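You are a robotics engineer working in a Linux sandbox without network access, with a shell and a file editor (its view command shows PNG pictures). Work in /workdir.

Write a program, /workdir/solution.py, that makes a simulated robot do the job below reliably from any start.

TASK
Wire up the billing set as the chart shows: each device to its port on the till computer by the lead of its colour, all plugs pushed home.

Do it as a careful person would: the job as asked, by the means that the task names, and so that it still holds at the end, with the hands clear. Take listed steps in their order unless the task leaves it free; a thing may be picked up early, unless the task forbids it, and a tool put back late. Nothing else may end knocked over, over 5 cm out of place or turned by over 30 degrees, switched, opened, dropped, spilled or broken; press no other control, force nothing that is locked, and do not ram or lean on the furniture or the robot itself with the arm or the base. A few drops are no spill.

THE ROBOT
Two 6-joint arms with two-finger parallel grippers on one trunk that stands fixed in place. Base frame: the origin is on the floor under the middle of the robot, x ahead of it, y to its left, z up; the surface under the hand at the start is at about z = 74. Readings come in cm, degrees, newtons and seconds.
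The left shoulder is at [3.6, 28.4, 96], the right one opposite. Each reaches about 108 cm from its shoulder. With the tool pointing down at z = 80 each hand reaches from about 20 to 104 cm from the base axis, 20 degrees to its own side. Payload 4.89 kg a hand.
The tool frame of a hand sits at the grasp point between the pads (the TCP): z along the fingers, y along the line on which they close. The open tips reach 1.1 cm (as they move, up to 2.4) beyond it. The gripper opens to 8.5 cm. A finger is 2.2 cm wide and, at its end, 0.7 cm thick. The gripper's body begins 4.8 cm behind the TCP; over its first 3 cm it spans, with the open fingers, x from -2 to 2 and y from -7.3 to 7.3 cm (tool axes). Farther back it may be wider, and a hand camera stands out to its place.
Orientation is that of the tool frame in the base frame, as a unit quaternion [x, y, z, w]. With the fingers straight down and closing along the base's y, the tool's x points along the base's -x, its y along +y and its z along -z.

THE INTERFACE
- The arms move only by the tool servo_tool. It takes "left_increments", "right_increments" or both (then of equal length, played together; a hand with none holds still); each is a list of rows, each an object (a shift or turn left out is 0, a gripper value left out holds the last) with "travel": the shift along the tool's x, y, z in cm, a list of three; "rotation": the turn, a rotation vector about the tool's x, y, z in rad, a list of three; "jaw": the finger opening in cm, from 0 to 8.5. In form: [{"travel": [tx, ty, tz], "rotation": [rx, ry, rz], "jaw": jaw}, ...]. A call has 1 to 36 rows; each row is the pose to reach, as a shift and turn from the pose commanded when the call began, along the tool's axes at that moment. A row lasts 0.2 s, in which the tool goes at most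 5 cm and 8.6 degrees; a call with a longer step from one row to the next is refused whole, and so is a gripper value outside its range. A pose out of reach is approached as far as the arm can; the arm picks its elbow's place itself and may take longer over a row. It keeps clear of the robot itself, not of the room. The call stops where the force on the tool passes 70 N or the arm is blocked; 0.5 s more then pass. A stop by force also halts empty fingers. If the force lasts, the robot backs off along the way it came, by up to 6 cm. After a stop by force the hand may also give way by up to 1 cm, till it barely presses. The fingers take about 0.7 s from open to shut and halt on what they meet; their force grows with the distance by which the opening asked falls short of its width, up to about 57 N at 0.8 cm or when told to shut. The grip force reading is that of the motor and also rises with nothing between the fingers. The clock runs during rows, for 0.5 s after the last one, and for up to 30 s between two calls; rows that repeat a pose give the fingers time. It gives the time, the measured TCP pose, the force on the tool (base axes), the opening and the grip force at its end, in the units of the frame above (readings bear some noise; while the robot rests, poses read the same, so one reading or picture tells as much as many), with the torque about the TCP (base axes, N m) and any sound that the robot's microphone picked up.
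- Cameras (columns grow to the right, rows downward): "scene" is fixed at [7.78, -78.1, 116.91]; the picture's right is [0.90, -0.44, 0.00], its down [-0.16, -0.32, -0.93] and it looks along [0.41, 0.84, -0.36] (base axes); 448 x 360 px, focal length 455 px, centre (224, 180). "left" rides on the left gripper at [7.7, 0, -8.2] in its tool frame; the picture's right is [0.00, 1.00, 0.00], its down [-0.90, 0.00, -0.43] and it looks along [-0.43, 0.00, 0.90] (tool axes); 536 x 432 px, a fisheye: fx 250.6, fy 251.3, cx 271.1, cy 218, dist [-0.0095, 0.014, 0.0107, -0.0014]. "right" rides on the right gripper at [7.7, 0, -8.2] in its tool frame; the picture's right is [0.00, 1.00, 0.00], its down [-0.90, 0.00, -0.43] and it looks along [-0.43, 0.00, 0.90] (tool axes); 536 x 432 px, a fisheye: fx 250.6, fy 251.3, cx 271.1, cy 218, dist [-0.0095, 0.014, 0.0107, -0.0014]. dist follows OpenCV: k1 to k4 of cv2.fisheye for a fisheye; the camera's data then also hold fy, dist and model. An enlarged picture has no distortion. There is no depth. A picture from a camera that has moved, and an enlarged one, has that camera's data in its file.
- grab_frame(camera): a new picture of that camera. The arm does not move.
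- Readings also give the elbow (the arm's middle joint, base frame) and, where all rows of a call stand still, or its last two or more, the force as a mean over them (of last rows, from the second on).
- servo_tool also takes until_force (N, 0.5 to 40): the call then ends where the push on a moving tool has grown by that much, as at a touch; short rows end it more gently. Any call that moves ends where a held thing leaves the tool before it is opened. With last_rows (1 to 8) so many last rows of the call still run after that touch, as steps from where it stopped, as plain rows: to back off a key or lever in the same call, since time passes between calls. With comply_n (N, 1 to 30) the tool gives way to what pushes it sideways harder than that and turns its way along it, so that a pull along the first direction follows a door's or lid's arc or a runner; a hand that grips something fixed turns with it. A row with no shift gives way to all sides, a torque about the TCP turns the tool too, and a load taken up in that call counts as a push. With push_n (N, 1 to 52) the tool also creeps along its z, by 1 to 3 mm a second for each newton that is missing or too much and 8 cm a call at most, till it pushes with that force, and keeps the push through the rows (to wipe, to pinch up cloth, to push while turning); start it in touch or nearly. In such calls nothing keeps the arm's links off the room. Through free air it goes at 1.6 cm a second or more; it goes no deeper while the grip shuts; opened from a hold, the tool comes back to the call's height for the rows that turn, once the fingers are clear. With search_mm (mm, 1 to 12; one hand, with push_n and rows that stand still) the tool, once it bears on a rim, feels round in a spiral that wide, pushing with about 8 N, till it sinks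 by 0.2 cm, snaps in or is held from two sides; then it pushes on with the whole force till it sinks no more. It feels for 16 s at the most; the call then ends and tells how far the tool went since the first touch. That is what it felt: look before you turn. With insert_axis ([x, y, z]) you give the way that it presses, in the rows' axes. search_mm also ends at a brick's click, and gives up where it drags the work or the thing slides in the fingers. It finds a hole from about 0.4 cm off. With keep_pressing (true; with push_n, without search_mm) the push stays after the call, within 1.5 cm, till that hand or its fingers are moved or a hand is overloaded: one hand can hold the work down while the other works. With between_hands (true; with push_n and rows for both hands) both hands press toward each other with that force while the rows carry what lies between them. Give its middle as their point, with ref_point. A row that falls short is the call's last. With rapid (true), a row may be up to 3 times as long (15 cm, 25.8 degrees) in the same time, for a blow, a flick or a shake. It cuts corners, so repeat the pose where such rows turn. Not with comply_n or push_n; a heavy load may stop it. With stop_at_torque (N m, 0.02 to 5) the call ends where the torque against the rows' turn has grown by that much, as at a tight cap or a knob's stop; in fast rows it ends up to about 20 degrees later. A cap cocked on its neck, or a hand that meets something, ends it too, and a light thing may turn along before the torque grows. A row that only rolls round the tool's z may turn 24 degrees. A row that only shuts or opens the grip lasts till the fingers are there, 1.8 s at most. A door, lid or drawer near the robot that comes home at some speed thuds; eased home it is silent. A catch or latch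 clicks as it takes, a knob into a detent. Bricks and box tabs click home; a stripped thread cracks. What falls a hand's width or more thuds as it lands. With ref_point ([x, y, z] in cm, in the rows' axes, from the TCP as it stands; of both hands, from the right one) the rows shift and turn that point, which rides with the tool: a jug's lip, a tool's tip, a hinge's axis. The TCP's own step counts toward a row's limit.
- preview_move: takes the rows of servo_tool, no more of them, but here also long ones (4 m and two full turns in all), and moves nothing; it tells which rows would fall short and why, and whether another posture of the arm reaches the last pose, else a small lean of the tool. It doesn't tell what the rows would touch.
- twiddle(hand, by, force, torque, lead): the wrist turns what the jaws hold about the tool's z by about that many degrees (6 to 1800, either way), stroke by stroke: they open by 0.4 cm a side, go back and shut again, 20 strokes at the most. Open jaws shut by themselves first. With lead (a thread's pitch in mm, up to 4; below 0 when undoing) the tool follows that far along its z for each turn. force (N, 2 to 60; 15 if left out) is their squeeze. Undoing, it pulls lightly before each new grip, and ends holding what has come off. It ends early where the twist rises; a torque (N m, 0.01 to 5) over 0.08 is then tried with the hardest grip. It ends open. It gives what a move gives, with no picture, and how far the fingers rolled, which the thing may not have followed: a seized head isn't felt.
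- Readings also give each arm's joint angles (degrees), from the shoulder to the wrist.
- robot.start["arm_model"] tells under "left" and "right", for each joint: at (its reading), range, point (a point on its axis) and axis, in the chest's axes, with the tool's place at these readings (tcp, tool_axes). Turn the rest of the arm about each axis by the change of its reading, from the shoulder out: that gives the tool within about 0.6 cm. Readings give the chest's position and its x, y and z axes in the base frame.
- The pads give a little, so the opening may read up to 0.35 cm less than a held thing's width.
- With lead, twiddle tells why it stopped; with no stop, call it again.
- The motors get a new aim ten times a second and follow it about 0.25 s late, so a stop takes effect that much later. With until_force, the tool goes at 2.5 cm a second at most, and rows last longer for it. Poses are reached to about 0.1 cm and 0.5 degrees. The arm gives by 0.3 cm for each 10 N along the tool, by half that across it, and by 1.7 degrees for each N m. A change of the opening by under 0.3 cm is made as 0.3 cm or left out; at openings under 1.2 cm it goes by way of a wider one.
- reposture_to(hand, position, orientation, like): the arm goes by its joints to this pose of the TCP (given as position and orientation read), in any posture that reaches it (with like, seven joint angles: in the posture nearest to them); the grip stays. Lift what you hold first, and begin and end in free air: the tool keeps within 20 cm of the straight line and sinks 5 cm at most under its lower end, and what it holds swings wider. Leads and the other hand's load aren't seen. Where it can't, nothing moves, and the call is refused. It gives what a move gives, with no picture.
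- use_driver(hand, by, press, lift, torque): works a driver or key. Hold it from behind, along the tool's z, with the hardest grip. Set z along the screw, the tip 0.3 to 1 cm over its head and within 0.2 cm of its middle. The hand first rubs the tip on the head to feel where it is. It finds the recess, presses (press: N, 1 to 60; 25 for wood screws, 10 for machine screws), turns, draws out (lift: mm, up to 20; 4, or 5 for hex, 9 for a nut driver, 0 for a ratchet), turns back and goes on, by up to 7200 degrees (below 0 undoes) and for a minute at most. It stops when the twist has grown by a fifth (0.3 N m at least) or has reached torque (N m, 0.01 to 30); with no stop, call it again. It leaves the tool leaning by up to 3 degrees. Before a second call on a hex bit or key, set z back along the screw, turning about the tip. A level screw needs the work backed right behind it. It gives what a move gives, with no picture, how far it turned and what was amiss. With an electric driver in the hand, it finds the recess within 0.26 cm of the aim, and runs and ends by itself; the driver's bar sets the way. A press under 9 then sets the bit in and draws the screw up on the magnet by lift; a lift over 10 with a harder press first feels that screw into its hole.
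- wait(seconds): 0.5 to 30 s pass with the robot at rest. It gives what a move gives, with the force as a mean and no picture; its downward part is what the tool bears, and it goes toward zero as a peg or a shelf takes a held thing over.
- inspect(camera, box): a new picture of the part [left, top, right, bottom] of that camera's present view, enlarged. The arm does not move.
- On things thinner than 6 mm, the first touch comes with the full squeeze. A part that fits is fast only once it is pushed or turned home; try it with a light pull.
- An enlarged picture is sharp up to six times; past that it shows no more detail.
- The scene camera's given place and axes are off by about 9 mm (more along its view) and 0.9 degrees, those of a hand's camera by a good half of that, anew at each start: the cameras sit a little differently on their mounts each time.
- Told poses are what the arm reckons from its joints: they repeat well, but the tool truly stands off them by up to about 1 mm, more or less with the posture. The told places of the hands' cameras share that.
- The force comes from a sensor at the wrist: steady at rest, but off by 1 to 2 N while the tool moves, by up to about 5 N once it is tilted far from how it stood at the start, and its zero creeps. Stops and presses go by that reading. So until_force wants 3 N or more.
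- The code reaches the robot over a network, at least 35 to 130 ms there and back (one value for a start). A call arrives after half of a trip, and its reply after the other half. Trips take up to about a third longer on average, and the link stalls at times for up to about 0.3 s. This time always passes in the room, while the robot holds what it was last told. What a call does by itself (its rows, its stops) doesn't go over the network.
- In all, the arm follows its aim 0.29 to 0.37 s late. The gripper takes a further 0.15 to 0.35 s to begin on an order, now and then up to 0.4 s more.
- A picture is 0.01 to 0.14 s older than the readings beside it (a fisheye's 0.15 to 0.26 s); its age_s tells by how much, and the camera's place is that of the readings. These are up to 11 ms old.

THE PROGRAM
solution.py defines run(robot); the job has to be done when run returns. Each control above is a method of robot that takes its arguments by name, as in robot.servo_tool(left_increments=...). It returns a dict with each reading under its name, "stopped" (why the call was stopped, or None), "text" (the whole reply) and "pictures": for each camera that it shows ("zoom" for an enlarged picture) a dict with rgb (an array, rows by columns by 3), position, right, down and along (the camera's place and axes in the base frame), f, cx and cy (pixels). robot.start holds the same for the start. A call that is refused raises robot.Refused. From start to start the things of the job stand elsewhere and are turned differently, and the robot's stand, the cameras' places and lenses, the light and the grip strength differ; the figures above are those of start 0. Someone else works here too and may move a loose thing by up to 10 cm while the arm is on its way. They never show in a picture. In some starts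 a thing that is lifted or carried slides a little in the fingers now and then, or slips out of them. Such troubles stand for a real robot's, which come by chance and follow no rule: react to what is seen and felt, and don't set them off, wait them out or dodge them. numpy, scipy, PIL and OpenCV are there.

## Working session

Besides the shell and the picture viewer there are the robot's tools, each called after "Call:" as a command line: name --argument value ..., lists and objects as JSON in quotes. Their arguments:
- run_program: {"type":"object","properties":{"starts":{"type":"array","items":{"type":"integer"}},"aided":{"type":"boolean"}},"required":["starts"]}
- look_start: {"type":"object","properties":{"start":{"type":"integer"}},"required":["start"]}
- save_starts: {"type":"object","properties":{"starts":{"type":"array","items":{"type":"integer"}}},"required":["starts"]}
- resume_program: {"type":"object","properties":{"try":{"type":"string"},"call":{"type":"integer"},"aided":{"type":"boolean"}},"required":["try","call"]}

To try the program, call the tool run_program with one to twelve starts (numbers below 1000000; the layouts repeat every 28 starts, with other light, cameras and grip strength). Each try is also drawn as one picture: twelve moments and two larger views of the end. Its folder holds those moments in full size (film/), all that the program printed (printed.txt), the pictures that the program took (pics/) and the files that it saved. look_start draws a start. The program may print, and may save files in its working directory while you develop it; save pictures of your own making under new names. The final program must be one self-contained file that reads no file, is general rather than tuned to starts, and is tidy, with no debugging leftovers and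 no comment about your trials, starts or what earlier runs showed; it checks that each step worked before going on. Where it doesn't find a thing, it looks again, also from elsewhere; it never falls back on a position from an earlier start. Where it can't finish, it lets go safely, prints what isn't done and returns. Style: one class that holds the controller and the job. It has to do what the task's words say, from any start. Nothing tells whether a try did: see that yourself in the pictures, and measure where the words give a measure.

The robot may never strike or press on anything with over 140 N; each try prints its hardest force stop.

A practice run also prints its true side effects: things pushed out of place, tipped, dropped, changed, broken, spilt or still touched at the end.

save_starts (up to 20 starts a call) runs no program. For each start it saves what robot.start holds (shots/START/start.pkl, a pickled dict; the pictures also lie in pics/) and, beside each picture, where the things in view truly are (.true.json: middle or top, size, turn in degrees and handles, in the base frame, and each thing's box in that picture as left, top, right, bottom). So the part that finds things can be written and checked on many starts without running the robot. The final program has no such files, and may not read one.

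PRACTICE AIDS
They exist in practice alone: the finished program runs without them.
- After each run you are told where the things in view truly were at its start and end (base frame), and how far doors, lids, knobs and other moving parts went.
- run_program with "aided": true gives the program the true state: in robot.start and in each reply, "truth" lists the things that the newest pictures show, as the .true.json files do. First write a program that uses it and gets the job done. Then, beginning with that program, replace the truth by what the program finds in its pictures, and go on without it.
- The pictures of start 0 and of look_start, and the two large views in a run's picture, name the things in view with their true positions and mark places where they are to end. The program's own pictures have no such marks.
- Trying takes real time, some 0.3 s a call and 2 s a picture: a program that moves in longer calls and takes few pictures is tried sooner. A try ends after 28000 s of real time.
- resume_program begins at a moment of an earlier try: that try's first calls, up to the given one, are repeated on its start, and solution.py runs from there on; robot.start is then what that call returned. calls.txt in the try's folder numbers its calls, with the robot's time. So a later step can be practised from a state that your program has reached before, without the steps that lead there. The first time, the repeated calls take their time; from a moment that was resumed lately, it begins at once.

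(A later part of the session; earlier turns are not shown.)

```bash
cd /workdir && wc -l src/*.py && cat src/a_head.py src/b_table.py
```

```text
  274 src/a_head.py
  147 src/b_table.py
  156 src/b_ugrip.py
   82 src/b_vhold.py
  225 src/c_core.py
  659 src/d_job.py
   61 src/z_dev.py
 1604 total
"""Wire up the billing set: each device to its port on the till, by the lead of its colour.

Lengths are in cm and angles in degrees, in the base frame unless a name says otherwise.
A "place" is (x, y, yaw) on the table. A plug's yaw points along its tip, a socket's into it.
"""
import collections
import itertools

import cv2
import numpy as np
from scipy.optimize import least_squares
from scipy.sparse import coo_matrix
from scipy.sparse.csgraph import dijkstra
from scipy.spatial.transform import Rotation

HANDS = ("left", "right")
SIDE = {"left": 1, "right": -1}
OTHER = {"left": "right", "right": "left"}
UP = np.array([0.0, 0.0, 1.0])

# The billing set. Every socket sits under a label in the colour of its lead.
TABLE_Z, SOCKET_Z, LABEL_Z = 74.0, 76.2, 77.7
LABEL_SIZE = (3.35, 0.97)
PORTS = {"red": 8.0, "blue": 4.0, "white": 0.0, "green": -4.0, "yellow": -8.0}
COLOURS = tuple(PORTS)
ENDS = ("device", "till")
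DEVICE = {"red": "reader", "blue": "printer", "white": "power supply", "green": "display",
          "yellow": "card terminal"}
DEVICE_HAND = {"red": "left", "blue": "left", "white": "right", "green": "right", "yellow": "right"}
LABEL_CHROMA = {"red": (0.55, -0.05), "blue": (-0.2, 0.35), "white": (0.0, 0.0),
                "green": (-0.4, -0.35), "yellow": (0.15, -1.1)}
RIM = {"red": (1.4, 0.63), "blue": (1.4, 0.63), "white": (0.72, 0.72), "green": (1.6, 0.63),
       "yellow": (1.37, 0.965)}
# Housings as blocks of (setback from the face, depth, width, height).
BLOCKS = {"till": [(0, 12.6, 20.8, 5.4)], "blue": [(0, 12.5, 10.5, 10.7)],
          "red": [(0, 9.5, 7, 5.4), (2.5, 6, 7, 13.5)],
          "green": [(0, 9.5, 7, 5.4), (2.5, 5, 12, 18)],
          "yellow": [(0, 11.5, 6.8, 5.9)], "white": [(0, 12, 5.2, 4.8)]}

# The gripper fits before the reader's socket only if the printer's is this far from it.
PRINTER_SPACING = 12.8

# Plugs as (width, thickness, length of the metal tip).
PLUG = {"red": (1.7, 1.1, 0.9), "blue": (1.7, 1.1, 0.9), "white": (1.3, 1.3, 0.9),
        "green": (2.0, 1.2, 0.9), "yellow": (1.6, 1.4, 1.3)}
BODY, CABLE = 2.8, 0.4
LEAD_SPAN, TAUT = 44.0, 42.4
LYING_Z = TABLE_Z + 0.6
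CELL = 0.1

# What hinders a grasp or snarls a lead is rated; at this rating the lead is moved first.
TOO_AWKWARD = 20.0

# The gripper.
CAMERA_IN_TOOL = np.array([7.7, 0.0, -8.2])
FINGERTIP = 2.43
TILT, UPRIGHT = 9.0, 2.0
GAPE = 1.1
LOW_Z, CARRYING_Z = 80.3, 85.0
HANDS_APART = 28.0
ARM_BASE = {hand: np.array([6.0, SIDE[hand] * 42.0]) for hand in HANDS}


def heading(yaw):
    """The level unit vector that points at this yaw."""
    return np.array([np.cos(np.radians(yaw)), np.sin(np.radians(yaw)), 0.0])


def wrap(angle):
    return (angle + 180) % 360 - 180


def level_axes(yaw):
    """Columns ahead, left and up of something that stands level at this yaw."""
    return np.stack([heading(yaw), heading(yaw + 90), UP], axis=1)


def tool_axes(yaw, tilt):
    """Fingers down and leaning towards yaw by tilt, with the camera behind them."""
    lean = Rotation.from_euler("y", -tilt, degrees=True).as_matrix()
    return level_axes(yaw) @ lean @ np.diag([-1.0, 1.0, -1.0])


def located(place, z, local):
    """Points given as (ahead, left, up) of a place at height z."""
    return np.array([place[0], place[1], z]) + np.asarray(local, float) @ level_axes(place[2]).T


def beside(place, offset):
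    """The place that lies this far to the left of another."""
    return np.array([*located(place, 0, [0, offset, 0])[:2], place[2]])


def viewpoint(target, distance, yaw, tilt, off_axis=24):
    """The tool's pose that shows a point from this distance, clear of the fingers."""
    axes = tool_axes(yaw, tilt)
    eye = target - distance * tool_axes(yaw, tilt + off_axis)[:, 2]
    return eye - axes @ CAMERA_IN_TOOL, axes


def remounted(view, mount):
    """The view with its camera shifted by mount[:3] and turned by mount[3:], in tool axes."""
    tool = view["tool"][1]
    turn = Rotation.from_rotvec(tool @ mount[3:]).as_matrix()
    return {**view, "eye": view["told"][0] + tool @ mount[:3], "axes": view["told"][1] @ turn.T}


def project(view, points):
    local = (points - view["eye"]) @ view["axes"].T
    return view["centre"] + view["f"] * local[..., :2] / np.maximum(local[..., 2:], 1e-3)


def sample(image, pixels):
    """The image's values at a grid of pixel positions; NaN outside of it."""
    grid = pixels.reshape(-1, pixels.shape[-2], 2).astype(np.float32)
    values = cv2.remap(image, grid, None, cv2.INTER_LINEAR, borderValue=(np.nan,) * 4)
    return values.reshape(pixels.shape[:-1] + image.shape[2:])


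def tint(rgb, colour):
    """How strongly each pixel shows this colour."""
    red, green, blue = np.moveaxis(rgb, -1, 0)
    if colour == "white":
        return rgb.min(axis=-1)
    return {"red": red - (green + blue) / 2, "blue": blue - (red + green) / 2,
            "green": green - (red + blue) / 2, "yellow": (red + green) / 2 - blue}[colour]


def chroma(rgb):
    """Colour without brightness: the logarithms of red and blue over green."""
    level = np.log(rgb + 8)
    return level[..., [0, 2]] - level[..., [1]]


def label_maps(view, place, reach):
    """Try a label at each point of a grid round a place.

    Gives the points, how much brighter a label there is than its surround, and its chroma.
    """
    step = 0.1
    ahead, left = np.meshgrid(np.arange(-reach[0], reach[0], 0.2),
                              np.arange(-reach[1], reach[1], step), indexing="ij")
    points = located(place, LABEL_Z, np.stack([ahead, left, 0 * left], axis=-1))

    def band(*heights):
        return np.mean([sample(view["rgb"], project(view, points + UP * z)) for z in heights], 0)

    def patch(image, width, offset=0.0):
        count = int(width / step) | 1
        mean = cv2.filter2D(image, -1, np.full((1, count), 1 / count))
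        return np.roll(mean, round(offset / step), axis=1)

    upper, lower = band(0.15, 0.33), band(-0.15, -0.33)
    middle = (upper + lower) / 2
    inside = np.array([patch(middle, 1, offset) for offset in (-1.1, 0, 1.1)]
                      + [patch(upper, 3), patch(lower, 3)])
    around = np.array([patch(band(0.8), 3), patch(band(-0.8, -0.95), 3),
                       patch(middle, 0.3, 2), patch(middle, 0.3, -2)])
    contrast = np.log((inside.max(-1).min(0) + 15) / (around.max(-1).max(0) + 15))
    contrast[:, :22] = contrast[:, -22:] = np.nan
    return points, contrast, chroma(inside.mean(0))


def find_labels(view, place, reach, row, shades, turns=(0, -8, 8, -18, 18)):
    """The best score and place of a row {colour: offset} of labels near a place."""
    best = (-np.inf, place)
    for turn in turns:
        yaw = place[2] + turn
        points, contrast, shade = label_maps(view, (*place[:2], yaw), np.add(reach, (0, 2.2)))
        total = 0
        for colour, offset in row.items():
            miss = np.linalg.norm(shade - shades[colour], axis=-1)
            score = np.tanh(2 * contrast) * np.exp(-(miss / (0.2 + 0.4 * np.hypot(*shades[colour]))) ** 2)
            score = np.fmax(score, 0)
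            give = np.ones((2 * round(abs(offset) / 3) + 1, 2 * round(abs(offset)) + 1), np.uint8)
            score = 0.8 * cv2.dilate(score, give) + 0.2 * score
            total = total + np.roll(score, -round(offset / 0.1), axis=1)
        index = np.unravel_index(total.argmax(), total.shape)
        if total[index] > best[0]:
            best = (total[index], np.array([*points[index][:2], yaw]))
    return best


def find_edges(view, image, segments, span):
    """Look for the outline of a bright thing across the given segments (n, 2, 3).

    The segments run anticlockwise as the camera sees them. Gives for each a pixel on the
    outermost strong edge, the outward normal there, and the edge's steepness.
    """
    ends = project(view, segments)
    along = ends[:, 1] - ends[:, 0]
    normal = along[:, ::-1] * (-1, 1) / np.linalg.norm(along, axis=1, keepdims=True)
    line = ends[:, :1] + np.linspace(0, 1, 16)[:, None] * along[:, None]
    offsets = np.linspace(span, -span, 61)
    profile = sample(image, line[:, :, None] + offsets[:, None] * normal[:, None, None]).mean(1)
    slope = np.nan_to_num(np.gradient(profile, axis=1)) / (span / 30)
    found = np.zeros(len(slope))
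    for k, rise in enumerate(slope):
        first = peak = np.argmax(rise >= 0.6 * rise.max())
        while peak + 1 < len(rise) and rise[peak + 1] >= 0.6 * rise.max():
            peak += 1
        found[k] = np.average(offsets[first:peak + 1],
                              weights=np.maximum(rise[first:peak + 1] - 0.6 * rise.max(), 1e-6))
    return ends.mean(1) + found[:, None] * normal, normal, slope.max(1)


def edge_misses(view, segments, edges):
    """How far, in pixels, each segment lies from the edge that was found for it."""
    return ((project(view, segments.mean(1)) - edges[0]) * edges[1]).sum(1)


def label_outline(place):
    """Eight segments on a label's edge."""
    w, h = np.divide(LABEL_SIZE, 2)
    stops = np.linspace(0.2 - w, w - 0.2, 4)
    half = [((0, a, h), (0, b, h)) for a, b in zip(stops, stops[1:])]
    half = np.array(half + [((0, w, h - 0.15), (0, w, 0.15 - h))])
    return located(place, LABEL_Z, np.concatenate([half, -half]))


def label_edges(view, place, colour, slack):
    """The edges of a label that is expected within slack of a place."""
    span = slack * view["f"] / np.linalg.norm(located(place, LABEL_Z, [0, 0, 0]) - view["eye"])
    return find_edges(view, tint(view["rgb"], colour), label_outline(place), span)


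def fit_labels(view, place, row):
    """Refine the place of a row of labels by their edges; gives it and the misfit in cm."""
    scale = np.linalg.norm(located(place, LABEL_Z, [0, 0, 0]) - view["eye"]) / view["f"]

    def misses(trial):
        return np.concatenate([edge_misses(view, label_outline(beside(trial, row[colour])), found)
                               for colour, found in edges.items()]) * scale

    for slack in (0.35, 0.22):
        edges = {colour: label_edges(view, beside(place, offset), colour, slack)
                 for colour, offset in row.items()}
        fit = least_squares(misses, place, loss="soft_l1", f_scale=0.03)
        place = fit.x
    return place, np.median(abs(fit.fun))


def label_shade(view, place):
    """The mean chroma of the middle of the label at a place."""
    left, up = np.meshgrid(np.linspace(-0.9, 0.9, 31), (-0.33, -0.15, 0.15, 0.33))
    points = located(place, LABEL_Z, np.stack([0 * left, left, up], axis=-1))
    return chroma(sample(view["rgb"], project(view, points)).mean((0, 1)))


def fit_mount(views, places):
    """Fit a camera's mount and the till's place to views of the till's labels.

    Each view may also be a little off by itself. Gives the mount, the place and the misfit in cm.
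    """
    sightings = [{} for _ in views]
    for (view, place, edges), colour in itertools.product(zip(views, places, sightings), COLOURS):
        score, label = find_labels(view, beside(place, PORTS[colour]), (2.5, 1.5), {colour: 0},
                                   LABEL_CHROMA, turns=(0,))
        if score > 0.15:
            edges[colour] = label_edges(view, fit_labels(view, label, {colour: 0})[0], colour, 0.25)

    def misses(trial):
        errors, own = [], trial[9:].reshape(-1, 6)
        for view, edges, extra in zip(views, sightings, own):
            view = remounted(view, trial[:6] + extra)
            scale = np.linalg.norm(located(trial[6:9], LABEL_Z, [0, 0, 0]) - view["eye"]) / view["f"]
            errors += [edge_misses(view, label_outline(beside(trial[6:9], PORTS[colour])), found) * scale
                       for colour, found in edges.items()]
        return np.concatenate(errors + [trial[:6] * np.repeat((0.01, 1.0), 3),
                                        (own * np.repeat((0.4, 12), 3)).ravel()])

    start = np.r_[np.zeros(6), np.mean(places, axis=0), np.zeros(6 * len(views))]
    fit = least_squares(misses, start, loss="soft_l1", f_scale=0.03, x_scale="jac")
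    return fit.x[:6], fit.x[6:9], np.median(abs(fit.fun)) + abs(fit.x[9:]).max() / 10


def table_grid(low, high):
    """Points at the height of a lying plug, a cell apart, between two corners."""
    x, y = np.meshgrid(np.arange(low[0], high[0], CELL), np.arange(low[1], high[1], CELL), indexing="ij")
    return np.stack([x, y, np.full_like(x, LYING_Z)], axis=-1)


def bare_table(top):
    """What a picture of the table from above would show without the leads and devices."""
    bright, shade = top.sum(-1), chroma(top)
    usual = np.median(shade[bright >= np.median(bright)], axis=0)
    plain = (np.linalg.norm(shade - usual, axis=-1) < 0.25) & (bright > 0.25 * np.median(bright))
    plain = cv2.erode(plain.astype(np.float32), np.ones((3, 3), np.uint8))[..., None]
    spread = cv2.GaussianBlur(np.dstack([top * plain, plain]), (0, 0), 1 / CELL) + 1e-4
    filled = np.where(plain, top, spread[..., :3] / spread[..., 3:])
    return cv2.medianBlur(filled.astype(np.uint8), 45).astype(np.float32), spread[..., 3] > 0.03


def lead_masks(view, grid):
    """For each colour, how strongly a lead of that colour shows at each grid point (1 is sure)."""
    soft = cv2.GaussianBlur(view["rgb"], (0, 0), view["f"] / 700)
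    top = np.nan_to_num(sample(soft, project(view, grid)))
    seen = top.any(-1)
    top[~seen] = np.median(top[seen], axis=0) if seen.any() else 0
    ground, near_table = bare_table(top)
    red, green, blue = np.moveaxis(np.log((top + 8) / (ground + 8)), -1, 0)
    signs = {"red": [(red - green - 0.15) / 0.35, (red - blue - 0.1) / 0.35],
             "green": [(green - red - 0.12) / 0.3, (green - blue + 0.1) / 0.2],
             "blue": [(blue - red - 0.3) / 0.45, (blue - green - 0.15) / 0.3],
             "yellow": [(red - blue - 0.3) / 0.35, (green - blue - 0.25) / 0.35, (red - green + 0.2) / 0.08],
             "white": [(blue - 0.08) / 0.17, (blue - red - 0.03) / 0.09, (red + 0.12) / 0.12]}
    return {colour: np.maximum(np.min(tests, axis=0), 0) * (seen & near_table)
            for colour, tests in signs.items()}


def on_grid(mask, grid, points):
    """A mask's values at points of the table; 0 off the grid."""
    return np.nan_to_num(sample(mask, ((points[..., :2] - grid[0, 0, :2]) / CELL)[..., ::-1]))


def patch_points(ahead, left):
    return np.array(list(itertools.product(ahead, left, [0.0])))


def plug_scores(mask, grid, places, colour, eye):
    """How well a plug with its cable behind it fits the mask at each of the places."""
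    width, thickness, _ = PLUG[colour]
    ahead, left = (np.stack([np.cos(yaw), np.sin(yaw)], axis=-1)
                   for yaw in (np.radians(places[:, 2]), np.radians(places[:, 2] + 90)))
    slant = (places[:, :2] - eye[:2]) / (eye[2] - LYING_Z) * (thickness - 0.3)
    ahead = ahead * (BODY + abs((slant * ahead).sum(1, keepdims=True))) / 2
    left = left * (width + abs((slant * left).sum(1, keepdims=True))) / 2

    def cover(along, across):
        local = patch_points(along, across)
        points = places[:, None, :2] + local[:, :1] * ahead[:, None] + local[:, 1:2] * left[:, None]
        return on_grid(mask, grid, points).reshape(len(places), len(along), len(across))

    body = cover(np.linspace(-0.88, 0.88, 7), np.linspace(-0.78, 0.78, 4)).mean((1, 2))
    flanks = cover(np.linspace(-0.8, 0.8, 4), (-1.3, 1.3)).mean((1, 2))
    ends = cover((-1.18, 1.18), (-0.8, 0.8)).mean((1, 2))
    cable = cover((-1.4, -1.8, -2.2), (-0.25, 0, 0.25)).max(2).mean(1)
    beyond = cover((1.6, 2.0), (-0.2, 0, 0.2)).mean((1, 2))
    return body - 0.5 * flanks - 0.4 * ends + 0.3 * (cable - beyond)


def find_plugs(mask, grid, colour, eyes):
    """The places of the plugs that a colour's mask shows, the best first."""
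    mask = cv2.GaussianBlur(np.minimum(mask, 1), (0, 0), 0.8)
    bulk = cv2.GaussianBlur(mask, (0, 0), 0.55 / CELL)
    peaks = grid[(bulk > 0.42) & (bulk == cv2.dilate(bulk, np.ones((15, 15), np.uint8)))]
    found = []
    for peak in peaks[:25]:
        eye = min(eyes, key=lambda eye: np.linalg.norm(eye - peak))
        place = np.array([*peak[:2], 0.0])
        for shift, turns in ((0.9, np.arange(0, 360, 12)), (0.3, np.arange(-9, 10, 3)),
                             (0.1, np.arange(-3, 4))):
            shifts = np.linspace(-shift, shift, 7)
            places = place + np.array(list(itertools.product(shifts, shifts, turns)))
            scores = plug_scores(mask, grid, places, colour, eye)
            place = places[scores.argmax()]
        found.append((scores.max(), np.array([*place[:2], wrap(place[2])])))
    plugs = []
    for score, place in sorted(found, key=lambda plug: -plug[0]):
        if score > 0.7 and all(np.linalg.norm(place[:2] - other[:2]) > 1.6 for other in plugs):
            plugs.append(place)
    return plugs


def trace_cable(masks, grid, colour, start, end=None):
    """The course of a lead between two points: along its colour, else under other leads.

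    Without an end, the lead is followed as far as it shows.
    """
    any_lead = np.minimum(np.max(list(masks.values()), axis=0), 1)
    own = np.minimum(masks[colour], 2)[::2, ::2]
    cost = 1 / (0.02 + own + 0.15 * any_lead[::2, ::2])
    points = grid[::2, ::2].reshape(-1, 3)
    index = np.arange(cost.size).reshape(cost.shape)
    pairs = [(index[1:], index[:-1], 1), (index[:, 1:], index[:, :-1], 1),
             (index[1:, 1:], index[:-1, :-1], 1.41), (index[1:, :-1], index[:-1, 1:], 1.41)]
    a, b, length = (np.concatenate(part) for part in
                    zip(*[(a.ravel(), b.ravel(), np.full(a.size, length)) for a, b, length in pairs]))
    graph = coo_matrix((length * (cost.flat[a] + cost.flat[b]), (a, b)), shape=(cost.size,) * 2)

    def nearest(point):
        return np.linalg.norm(points[:, :2] - point[:2], axis=1).argmin()

    effort, before = dijkstra(graph, directed=False, indices=nearest(start), return_predecessors=True)
    course = [(effort * (effort < 700) * (own.ravel() > 1)).argmax() if end is None else nearest(end)]
    while before[course[-1]] >= 0:
        course.append(before[course[-1]])
    return points[course[::-1]]


def bearing(vector):
    return np.degrees(np.arctan2(vector[1], vector[0]))


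def guess_plug(masks, grid, colour, start):
    """The likely place of a plug that doesn't show: at the far end of its cable; else None."""
    course = trace_cable(masks, grid, colour, start)
    if len(course) < 40 or on_grid(masks[colour], grid, course).mean() < 0.6:
        return None
    return np.array([*course[-7, :2], bearing(course[-7] - course[-25])])


def covered_by(masks, grid, colour, course):
    """The other leads that lie on this one's course."""
    own = on_grid(masks[colour], grid, course)
    hidden = np.maximum(1 - own / (0.6 * np.median(own) + 1e-3), 0) * 2 * CELL
    others = [other for other in masks if other != colour]
    shown = np.array([on_grid(masks[other], grid, course) for other in others])
    return [other for k, other in enumerate(others)
            if hidden[(shown.argmax(0) == k) & (shown[k] > 0.6)].sum() > 0.2]


def align_front(mask, grid, place, colour, eye):
    """A plug's place, set lengthwise by its upper front edge as an eye behind it sees that."""
    width, thickness, _ = PLUG[colour]
    ahead = np.arange(0.3, 2.2, 0.05)
    rays = located(place, TABLE_Z + thickness, patch_points(ahead, np.linspace(-0.35, 0.35, 5) * width)) - eye
    shown = on_grid(mask, grid, eye + rays * (LYING_Z - eye[2]) / rays[:, 2:]).reshape(len(ahead), -1)
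    profile = np.minimum(shown / max(np.median(shown[:8]), 0.5), 1).mean(1)
    drop = profile[:-4] - profile[4:]
    return place + (ahead[drop.argmax() + 3] - BODY / 2) * heading(place[2])
```

```bash
cd /workdir && cat src/b_ugrip.py src/b_vhold.py && cat f2.py
```

```text
def grasp_pose(place, height, tilt=TILT):
    """The tool's pose that takes what lies at a place, with the fingertips at this height."""
    axes = tool_axes(place[2], tilt)
    return located(place, TABLE_Z + height, [-0.2, 0, 0]) - FINGERTIP * axes[:, 2], axes


def gripped(place, width, side):
    """The place and width that the fingers close on.

    From a side (1 is its left, -1 its right), a plug is taken by its ends, next to its cable.
    """
    if not side:
        return place, width
    return np.array([*located(place, 0, [0.55, 1.25 * side, 0])[:2], wrap(place[2] - 90 * side)]), 4.3


def raised(pose, height):
    return pose[0] + UP * height, pose[1]


def hand_axes(tool):
    """The axes (ahead, left, up) of a plug that was taken as it lay flat."""
    return tool @ tool_axes(0, TILT).T


def plugging_pose(socket, grip, gap):
    """The tool's pose that holds a plug's body this far in front of a socket.

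    A grip is the plug's (ahead, left, up, pitch) from the TCP, in the hand's axes.
    """
    axes = tool_axes(socket[2], TILT - grip[3])
    return located(socket, SOCKET_Z, [-BODY / 2 - gap, 0, 0]) - hand_axes(axes) @ grip[:3], axes


def gripper_points(opening):
    """Points on the outside of the gripper and its camera, in tool axes."""
    rings = [(1.1, opening / 2 + 0.7, 0), (1.1, opening / 2 + 1.4, 3.0), (1.4, opening / 2 + 3.1, 3.8),
             (1.4, opening / 2 + 3.1, 5.8), (2.0, 6.5, 8.5), (3.8, 6.0, 10.2)]
    points = [(a * x, b * y, FINGERTIP - back) for x, y, back in rings
              for a in (-1, 0, 1) for b in (-1, 1)]
    return np.array(points + list(itertools.product((6, 10), (-3, 0, 3), (-6.5,))))


def clearance(points, blocks):
    """The least level distance from the points to any block that reaches up to them."""
    x, y, yaw, setback, depth, width, height = np.array([(*place, *block) for place, block in blocks]).reshape(-1, 7).T
    local = (points[:, :1] - x + 1j * (points[:, 1:2] - y)) * np.exp(-1j * np.radians(yaw))
    outside = np.maximum(abs(local.real - setback - depth / 2) - depth / 2, abs(local.imag) - width / 2)
    return outside[points[:, 2:] < TABLE_Z + height + 0.3].min(initial=20)


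def plug_block(colour, height=0.0):
    """A plug with its tip and the sleeve behind it, as a block about the plug's place."""
    width, thickness, tip = PLUG[colour]
    return -BODY / 2 - 0.8, BODY + 0.8 + tip, width, height + thickness


def finger_points(place, width):
    """Points of the table that the fingers cover as they close on something this wide."""
    across = np.outer((-1, 1), width / 2 + np.array([0.2, 0.9, 1.55])).ravel()
    return located(place, LYING_Z, patch_points((-1.4, -0.2, 1.0), across))


def area_under(mask, grid, place, ahead, half_width):
    """The area (cm2) that a mask covers in a box about a place."""
    local = np.stack(np.meshgrid(np.arange(*ahead, CELL), np.arange(-half_width, half_width, CELL), 0.0), -1)
    return on_grid(mask, grid, located(place, 0, local[:, :, 0])).sum() * CELL ** 2


def crowding(others, grid, place, width):
    """The area of other leads where the fingers would close on a place."""
    return area_under(others, grid, place, (-1.4, 1.0), width / 2 + 1.3)


def overlaid(others, grid, place, width):
    """Whether another lead lies on a plug."""
    return area_under(others, grid, place, (-1.2, 1.2), width / 2 - 0.1) > 0.2


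def other_leads(masks, colour):
    """Where a lead of any other colour shows."""
    return np.float32(np.max([mask for other, mask in masks.items() if other != colour], axis=0) > 0.8)


def loop_between(sockets):
    """About the course that a lead takes between two sockets."""
    middle, half = np.mean(sockets, axis=0), abs(sockets[0][1] - sockets[1][1]) / 2
    depth = 2 + 0.87 * np.sqrt(max(LEAD_SPAN ** 2 / 4 - half ** 2, 0))
    angles = np.linspace(0, np.pi, 60)
    across = np.sign(np.cos(angles)) * abs(np.cos(angles)) ** (2 / 3)
    return middle[:2] + np.stack([-depth * abs(np.sin(angles)) ** (2 / 3), (half + 1) * across], axis=-1)


def depth_in(loop, point):
    """How far inside a loop a point lies; below 0 outside of it."""
    return cv2.pointPolygonTest(loop[:, :2].astype(np.float32), point[:2].tolist(), True)


def distance_to(course, points):
    """The least level distance from any of the points to a course."""
    return np.linalg.norm(course[:, None, :2] - points[:, :2], axis=-1).min()


def find_cable(mask, grid, place):
    """The place of the cable that runs by a place, in a list that is empty if there is none."""
    local = (grid[mask > 0.8] - located(place, LYING_Z, [0, 0, 0])) @ level_axes(place[2])
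    local = local[(abs(local[:, 0]) < 1.5) & (abs(local[:, 1]) < 1.3)]
    if len(local) < 40:
        return []
    slope, left = np.polyfit(local[:, 0], local[:, 1], 1)
    return [beside(place, left) + (0, 0, bearing((1, slope)))]


def rim_points(colour, grow):
    """Points round a socket's rim, grown by so much, as (ahead, left, up)."""
    w, h = np.divide(RIM[colour], 2)
    if colour == "white":
        angles = np.linspace(0, 2 * np.pi, 24, endpoint=False)
        return (w + grow) * np.stack([0 * angles, np.cos(angles), np.sin(angles)], axis=-1)
    run = np.linspace(-0.8, 0.8, 6)
    half = np.array([(0, t * w, h + grow) for t in run] + [(0, w + grow, t * h) for t in run])
    return np.concatenate([half, -half])


def find_rim(view, place, colour, reach):
    """The score (up to 1) and place of the best thin, bright rim of a socket near a place."""
    for blur, span, count in ((0.03, reach, int(reach / 0.03) | 1), (0.015, 0.08, 17)):
        light = np.log(softened(view, located(place, SOCKET_Z, [0, 0, 0]), blur).min(-1) + 10)
        steps = np.linspace(-span, span, count)
        shifts = patch_points(steps, steps)[:, None]
        inner, line, outer = (
            sample(light, project(view, located(place, SOCKET_Z, shifts + rim_points(colour, grow))))
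            for grow in (-0.13, 0, 0.13))
        ridge = np.nan_to_num(line - np.maximum(inner, outer))
        scores = (np.tanh(ridge / 0.2) + 0.1 * np.tanh(ridge)).mean(1) / 1.1
        place = np.array([*located(place, 0, shifts[scores.argmax(), 0])[:2], place[2]])
    return scores.max(), place


def arc_lengths(course):
    """How far along a lead each point of its course lies."""
    arc = np.r_[0, np.cumsum(np.linalg.norm(np.diff(course, axis=0), axis=1))]
    return arc * min(1, (LEAD_SPAN + 1) / max(arc[-1], 1))


def drawn_along(end, start, target, length):
    """Where a lead's end comes to lie when a point this far along the lead is drawn to a target."""
    if length < 1:
        return target
    for point in np.linspace(start[:2], target[:2], 6)[1:]:
        behind = end[:2] - point
        if np.linalg.norm(behind) > length:
            end = np.r_[point + behind * length / np.linalg.norm(behind), bearing(behind)]
    return end


def plug_shade(rgb, colour):
    """How strongly each pixel shows a plug's colour, with shadows partly evened out."""
    return np.maximum(tint(rgb, colour), 0) / np.sqrt(rgb.max(-1) + 10)


def softened(view, point, blur):
    """The view's picture, blurred by so many cm at a point."""
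    return cv2.GaussianBlur(view["rgb"], (0, 0), blur * view["f"] / np.linalg.norm(point - view["eye"]))


def held_points(view, grips, local):
    """Where points (m, 3) of a held plug are, for each of the grips (n, 4)."""
    position, tool = view["tool"]
    pitched = Rotation.from_euler("y", -grips[:, 3:], degrees=True).as_matrix()
    return position + (local @ pitched.transpose(0, 2, 1) + grips[:, None, :3]) @ hand_axes(tool).T


def edge_strips(colour):
    """Rows of points on either side of a plug's upper front, lower rear and upper rear edges."""
    a, w, t = BODY / 2, PLUG[colour][0] / 2, PLUG[colour][1] / 2
    middle = np.linspace(-0.7, 0.7, 6) * w
    corners = np.outer((-1, 1), np.linspace(0.45, w - 0.1, 3)).ravel()
    rows = [(a - 0.08, middle, t - 0.08), (a - 0.03, middle, t - 0.03),
            (0.08 - a, corners, 0.08 - t), (0.03 - a, corners, 0.03 - t),
            (0.15 - a, middle, t), (-a, middle, t - 0.15)]
    return np.array([(ahead, left, up) for ahead, lefts, up in rows for left in lefts])


def fit_grip(view, grip, colour):
    """See how high and how steeply a plug sits in the fingers, beginning with how it sat before."""
    rgb = softened(view, view["tool"][0], 0.022)
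    image = np.dstack([plug_shade(rgb, colour), np.log(rgb + 10).mean(-1), 4 * chroma(rgb)])
    steps = np.array(list(itertools.product([0], [0], np.arange(-1.0, 0.8, 0.025), np.arange(-24, 25, 1.5))))
    values = sample(image, project(view, held_points(view, grip + steps, edge_strips(colour))))
    sides = values.reshape(len(steps), 3, 2, -1, 4).mean(3)
    change = np.nan_to_num(sides[:, :, 0] - sides[:, :, 1])
    front = np.maximum(change[:, 0, 0], 0)
    rear = np.log1p(np.linalg.norm(change[:, 1:, 1:], axis=-1) / 0.2) @ (1, 0.5)
    scores = 3 * front / (front.max() + 1e-6) + rear - abs(steps) @ (0, 0, 0.5, 0.04)
    return grip + steps[scores.argmax()]


def held_aside(view, grip, colour):
    """How far to the left of the middle between the fingers a held plug shows."""
    w, t = PLUG[colour][0] / 2, PLUG[colour][1] / 2
    image = plug_shade(softened(view, view["tool"][0], 0.022), colour)
    grips = np.array([(grip[0], left, *grip[2:]) for left in np.linspace(-0.4, 0.4, 81)])
    points = patch_points(np.linspace(-1, 1, 6), (0.05 - w, w - 0.05, -0.05 - w, w + 0.05)) + (0, 0, t - 0.12)
    values = np.nan_to_num(sample(image, project(view, held_points(view, grips, points))))
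    inside, outside = np.log(values + 0.15 * values.max() + 1e-3).reshape(-1, 6, 2, 2).mean((1, 3)).T
    return grips[(inside - outside).argmax(), 1]


def plug_outline(colour, grow):
    """Points by the front, side and rear edges of a plug that is seen from behind and above."""
    w, t = PLUG[colour][0] / 2 - 0.015, PLUG[colour][1] / 2 - 0.12
    a, corner = BODY / 2 - 0.12, 0.065 + grow / np.sqrt(2)
    left = np.array([(a + corner, w / 2 - 0.075, t + corner), (-a, w + grow, 0.025),
                     (-a - corner, w / 2 + 0.16, -t - corner)])
    return np.concatenate([left, left * (1, -1, 1)])


def plug_gap(view, socket, colour):
    """The score (up to 1) of the best plug in a socket, and how far its body stands off the face."""
    steps = np.array(list(itertools.product(np.arange(-0.2, PLUG[colour][2] + 0.2, 0.05),
                                            np.linspace(-0.2, 0.2, 5), np.linspace(-0.08, 0.08, 5),
                                            np.linspace(-0.08, 0.08, 5))))
    gap, left, rise, skew = steps.T[:, :, None]

    def shown(local):
        back = BODY / 2 - local[:, 0]
        points = np.stack([-gap - back, local[:, 1] + left + skew * back, local[:, 2] + rise * back], axis=-1)
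        return sample(image, project(view, located(socket, SOCKET_Z, points)))

    image = plug_shade(softened(view, located(socket, SOCKET_Z, [-BODY / 2, 0, 0]), 0.03), colour)
    level = np.percentile(np.nan_to_num(shown(np.zeros((1, 3)))), 70)
    image = np.minimum(image / max(level, 2), 1) ** 2
    scores = np.nan_to_num(shown(plug_outline(colour, -0.07)) - shown(plug_outline(colour, 0.07))).mean(1)
    scores -= abs(steps) @ (0, 0.1, 0.6, 0.3)
    return scores.max(), steps[scores.argmax(), 0]
import os
WS,WF,WC,WT,WTW,WP,WA,WU=[float(x) for x in os.environ.get('W4','1.5,0.5,0.7,0.5,0.3,0.04,1.5,0.5').split(',')]
def edge_strips(colour):
    a, w, t = BODY / 2, PLUG[colour][0] / 2, PLUG[colour][1] / 2
    middle = np.linspace(-0.7, 0.7, 6) * w
    corners = np.outer((-1, 1), np.linspace(0.45, w - 0.1, 3)).ravel()
    sh=np.outer((-1, 1), np.linspace(w-0.2, w - 0.1, 3)).ravel()
    e=a+PLUG[colour][2]-0.05; th=RIM[colour][1]/2-0.15 if colour!='white' else 0.05; tw=np.linspace(-1,1,6)*(RIM[colour][0]/2-0.25)
    rows = [(a - 0.1, middle, t - 0.1), (a - 0.02, middle, t - 0.02),
            (a - 0.1, sh, t - 0.1), (a - 0.02, sh, t - 0.02),
            (0.08 - a, corners, 0.08 - t), (0.03 - a, corners, 0.03 - t),
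            (0.15 - a, middle, t), (-a, middle, t - 0.15),
            (e-0.05,tw,th-0.03),(e+0.05,tw,th+0.03)]
    return np.array([(ahead, left, up) for ahead, lefts, up in rows for left in lefts])
def fit_grip(views, grip, colour):
    steps = np.array(list(itertools.product([-.4,-.2,0,.2,.4] if WA<9 else [0], [0], np.arange(-1.0, 0.8, 0.03), np.arange(-24, 43, 2))))
    F=[]
    for view in views:
        rgb = softened(view, view["tool"][0], 0.022)
        image = np.dstack([plug_shade(rgb, colour), np.log(rgb + 10).mean(-1), 4 * chroma(rgb)])
        values = sample(image, project(view, held_points(view, grip + steps, edge_strips(colour))))
        sides = values.reshape(len(steps), 5, 2, -1, 4).mean(3)
        change = np.nan_to_num(sides[:, :, 0] - sides[:, :, 1])
        front = np.maximum(change[:, 0, 0], 0)
        change[:,4]*=(grip[3]+steps[:,3:]>-8)
        F.append(np.c_[front / (front.max() + 1e-6),np.log1p(np.linalg.norm(change[:, :, 1:], axis=-1) / 0.2)])
    scores = np.min(F,axis=0)@(WS,WF,WC,1,0.5,WTW if colour=='white' else WT) - abs(steps) @ (WA, 0, WU, 0)-WP*np.minimum(abs(steps[:,3]),20)
    return grip + steps[scores.argmax()]
```

```bash
cd /workdir && cat src/c_core.py
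```

```text
class Wiring:
    """Drives the two hands and their cameras, and does the job with them."""

    def __init__(self, robot):
        self.robot = robot
        self.reading = robot.start
        self.aim = {hand: self.pose(hand) for hand in HANDS}
        self.lens = {hand: (robot.start["pictures"][hand], self.pose(hand)) for hand in HANDS}
        self.mount = {hand: np.zeros(6) for hand in HANDS}
        self.shades = {hand: dict(LABEL_CHROMA) for hand in HANDS}
        self.counter = np.zeros(3)
        self.places = {}
        self.grid, self.masks, self.others = None, {}, {}
        self.plugs, self.courses, self.covers = {}, {}, {}
        self.grips = {}
        self.misreadings = {hand: [np.zeros(4)] for hand in HANDS}
        self.filled = {}
        self.missed = []
        self.setbacks = collections.Counter()

    # ----- moving -----

    def pose(self, hand):
        return (np.array(self.reading[f"{hand}_position"], float),
                Rotation.from_quat(self.reading[f"{hand}_orientation"]).as_matrix())

    def force(self, hand):
        return np.array(self.reading[f"{hand}_contact_force"], float)

    def width(self, hand):
        return self.reading[f"{hand}_width"]

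    def offset(self, hand, pose):
        """The shift and turn from the commanded pose to another, in tool axes."""
        position, axes = self.aim[hand]
        return (pose[0] - position) @ axes, Rotation.from_matrix(axes.T @ pose[1]).as_rotvec()

    def move(self, goals, jaws=None, step=4.0, hold=1, touching=False, **options):
        """Take the hands straight to their poses, together; tells whether they got there."""
        offsets = {hand: self.offset(hand, pose) for hand, pose in goals.items()}
        count = max(max(np.linalg.norm(shift) / step, np.degrees(np.linalg.norm(turn)) / 7.5)
                    for shift, turn in offsets.values())
        count = int(np.clip(np.ceil(count), 1, 36 - hold))
        parts = [k / count for k in range(1, count + 1)] + [1] * hold
        for hand, (shift, turn) in offsets.items():
            jaw = {"jaw": jaws[hand]} if jaws and hand in jaws else {}
            options[f"{hand}_increments"] = [
                {"travel": (shift * part).tolist(), "rotation": (turn * part).tolist(), **jaw}
                for part in parts]
        self.reading = self.robot.servo_tool(**options)
        stopped = self.reading["stopped"] or ""
        arrived = not stopped
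        for hand, goal in goals.items():
            self.aim[hand] = goal
            shift, turn = self.offset(hand, self.pose(hand))
            astray = np.linalg.norm(shift) > 0.4 or np.linalg.norm(turn) > 0.04
            if stopped or (astray and not touching):
                self.aim[hand], arrived = self.pose(hand), False
            elif not touching:
                self.aim[hand] = (goal[0] + goal[1] @ shift / 3,
                                  goal[1] @ Rotation.from_rotvec(turn / 3).as_matrix())
        for hand in list(self.grips):
            if self.width(hand) < 0.9 or f"({hand} hand): the held thing left" in stopped:
                del self.grips[hand]
        return arrived

    def convey(self, goals, **options):
        """Move while plugs may be held; if a hand loses its plug, the move is taken up again."""
        held = len(self.grips)
        arrived = self.move(goals, **{"step": 2.5, "hold": 0, **options})
        return self.convey(goals, **options) if len(self.grips) < held else arrived

    def reaches(self, hand, *poses):
        """Whether the hand could go through these poses from where it is."""
        rows = [{"travel": shift.tolist(), "rotation": turn.tolist()}
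                for shift, turn in (self.offset(hand, pose) for pose in poses)]
        reply = self.robot.preview_move(**{f"{hand}_increments": rows})
        return "every row is in reach" in reply["text"]

    def parked(self, hand):
        return np.array([38.0, self.counter[1] + SIDE[hand] * 34, 102.0]), tool_axes(0, 0)

    def at_height(self, hand, z):
        position, axes = self.aim[hand]
        return np.r_[position[:2], z], axes

    # ----- finding the till and the devices -----

    def look(self, hand, target, angle):
        """An enlarged picture that reaches this angle to each side of a point."""
        lens, (then_position, then_axes) = self.lens[hand]
        position, axes = self.pose(hand)
        seen = then_position + then_axes @ ((target - position) @ axes) - lens["position"]
        right, down, along = np.array([lens["right"], lens["down"], lens["along"]]) @ seen
        across = max(np.hypot(right, down), 1e-6)
        pixel = np.array([right, down]) / across * np.arctan2(across, along) * lens["f"]
        size = np.array(lens["rgb"].shape[1::-1])
        half = min(int(lens["f"] * np.radians(angle)), size.min() // 2)
        pixel = np.clip(pixel + (lens["cx"], lens["cy"]), half, size - half).astype(int)
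        box = [*(pixel - half).tolist(), *(pixel + half).tolist()]
        zoom = self.robot.inspect(camera=hand, box=box)["pictures"]["zoom"]
        view = {"rgb": zoom["rgb"].astype(np.float32), "f": zoom["f"], "tool": (position, axes),
                "centre": np.array([zoom["cx"], zoom["cy"]]),
                "told": (np.array(zoom["position"]),
                         np.array([zoom["right"], zoom["down"], zoom["along"]]))}
        return remounted(view, self.mount[hand])

    def find_counter(self):
        """Find the till's row of labels roughly, from one place after another."""
        for x, y in ((40, 0), (36, 16), (36, -16), (50, 0), (32, 0)):
            self.move({hand: (np.array([x, y + SIDE[hand] * 14, 99.0]), tool_axes(0, 28))
                       for hand in HANDS}, hold=2)
            views = [self.look(hand, np.array([x + 17, y + SIDE[hand] * 9, LABEL_Z]), 35)
                     for hand in HANDS]
            score, place = max((find_labels(view, (x + 17, y, 0), (12, 26), PORTS, LABEL_CHROMA)
                                for view in views), key=lambda found: found[0])
            if score > 2:
                self.places["till"], self.counter = place, place * (1, 1, 0)
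                return
        raise RuntimeError("the till was not found")

    def calibrate(self, hand):
        """Work out how this hand's camera sits on its mount, from four views of the till."""
        side = SIDE[hand]
        for distance in (23, 25, 21):
            self.mount[hand] = np.zeros(6)
            target = located(self.places["till"], LABEL_Z, [0, 0, 0])
            views, places = [], []
            for yaw, tilt in ((0, 12), (side * 28, 25), (0, 40), (-side * 38, 25)):
                self.move({hand: viewpoint(target, distance, yaw, tilt),
                           OTHER[hand]: self.parked(OTHER[hand])}, hold=2)
                view = self.look(hand, target, 29)
                score, place = find_labels(view, self.places["till"], (4, 14), PORTS, LABEL_CHROMA)
                if score > 1.5:
                    views.append(view)
                    places.append(place)
            if len(views) >= 3:
                mount, place, misfit = fit_mount(views, places)
                self.note("mount", hand, mount, place, misfit)
                if misfit < 0.08:
                    self.mount[hand], self.places["till"], self.counter = mount, place, place * (1, 1, 0)
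                    views = [remounted(view, mount) for view in views]
                    self.shades[hand] = {
                        colour: np.nanmedian([label_shade(view, beside(place, offset)) for view in views], 0)
                        for colour, offset in PORTS.items()}
                    return
            self.find_counter()
        raise RuntimeError(f"the {hand} camera could not be calibrated")

    def seek(self, hand, view, name):
        """Note where the till, or the device of a colour, stands; tells whether the view shows it."""
        if name == "till":
            row, around, reach = PORTS, self.counter, (12, 20)
        else:
            row, around, reach = {name: 0}, beside(self.counter, SIDE[DEVICE_HAND[name]] * 26), (12, 15)
        score, place = find_labels(view, around, reach, row, self.shades[hand], (0, -8, 8, -18, 18, -32, 32))
        place, misfit = fit_labels(view, place, row)
        found = score > 0.4 * len(row) and misfit < (0.16 if name == "till" else 0.08)
        if not found or name not in self.places or abs(place - self.places[name]) @ (1, 1, .2) > 0.9: self.note("seek", name, found, score, place, misfit, self.places.get(name))  # dev
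        if found and (name != "till" or (abs(place - self.places[name]) > (0.8, 0.6, 3)).any()):
            self.places[name] = place
        return found

    def find_set(self):
        """Find the till and the devices anew, looking from elsewhere for those that don't show."""
        missing = ["till", *COLOURS]
        for offset, tilt in ((22, 22), (16, 14), (28, 14), (34, 28)):
            targets = {hand: located(self.counter, LABEL_Z, [0, SIDE[hand] * offset, 0]) for hand in HANDS}
            self.move({hand: viewpoint(target, 27, 0, tilt) for hand, target in targets.items()},
                      dict.fromkeys(HANDS, 8.5), hold=2)
            if "till" in missing:
                if self.seek("left", self.look("left", located(self.counter, LABEL_Z, [0, 0, 0]), 23), "till"):
                    missing.remove("till")
            for hand, target in targets.items():
                wanted = [name for name in missing if DEVICE_HAND.get(name) == hand]
                view = self.look(hand, target, 30) if wanted else None
                missing = [name for name in missing if not (name in wanted and self.seek(hand, view, name))]
            if not missing:
                return

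    def find_again(self, hand, colour, end):
        """Look for a socket that isn't where it was, with the plug still in hand."""
        name = "till" if end == "till" else colour
        self.convey({hand: self.at_height(hand, 88)}, until_force=10)
        for yaw in (0, 20, -20):
            target = located(self.socket(colour, end), LABEL_Z, [0, 0, 0])
            self.move({hand: viewpoint(target, 29, yaw, 22, 20)}, step=2.5, hold=2)
            if self.seek(hand, self.look(hand, target, 30), name):
                return True
        return False

    def socket(self, colour, end):
        return beside(self.places["till"], PORTS[colour]) if end == "till" else self.places[colour]

    def seat_of(self, colour, end, gap=0.0):
        """The place of a plug that sticks in its socket, this far from home."""
        socket = self.socket(colour, end)
        return socket - (BODY / 2 + gap) * heading(socket[2])

    def set_socket(self, colour, end, place):
        if end == "till":
            self.places["till"] = beside(place, -PORTS[colour])
        else:
            self.places[colour] = place

    def open_ends(self, colour):
        return [end for end in ENDS if (colour, end) not in self.filled]

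    def blocks(self):
        """The housings, the plugs in them, and the edge of the next work place on the left."""
        return ([(place, block) for name, place in self.places.items() for block in BLOCKS[name]]
                + [(self.seat_of(*key), plug_block(key[0], 1.6)) for key in self.filled]
                + [(beside(self.counter, 45.5), (-35, 50, 18, 14))])

    def printer_excess(self):
        """How far the printer would have to move aside to leave room before the reader."""
        if "blue" not in self.places or "red" not in self.places or ("red", "device") in self.filled:
            return 0.0
        across = (self.places["blue"] - self.places["red"])[:2] @ heading(self.places["red"][2] + 90)[:2]
        return PRINTER_SPACING - across if across > 0 else 0.0

    def note(self, *words):  # dev
        pass  # dev
```

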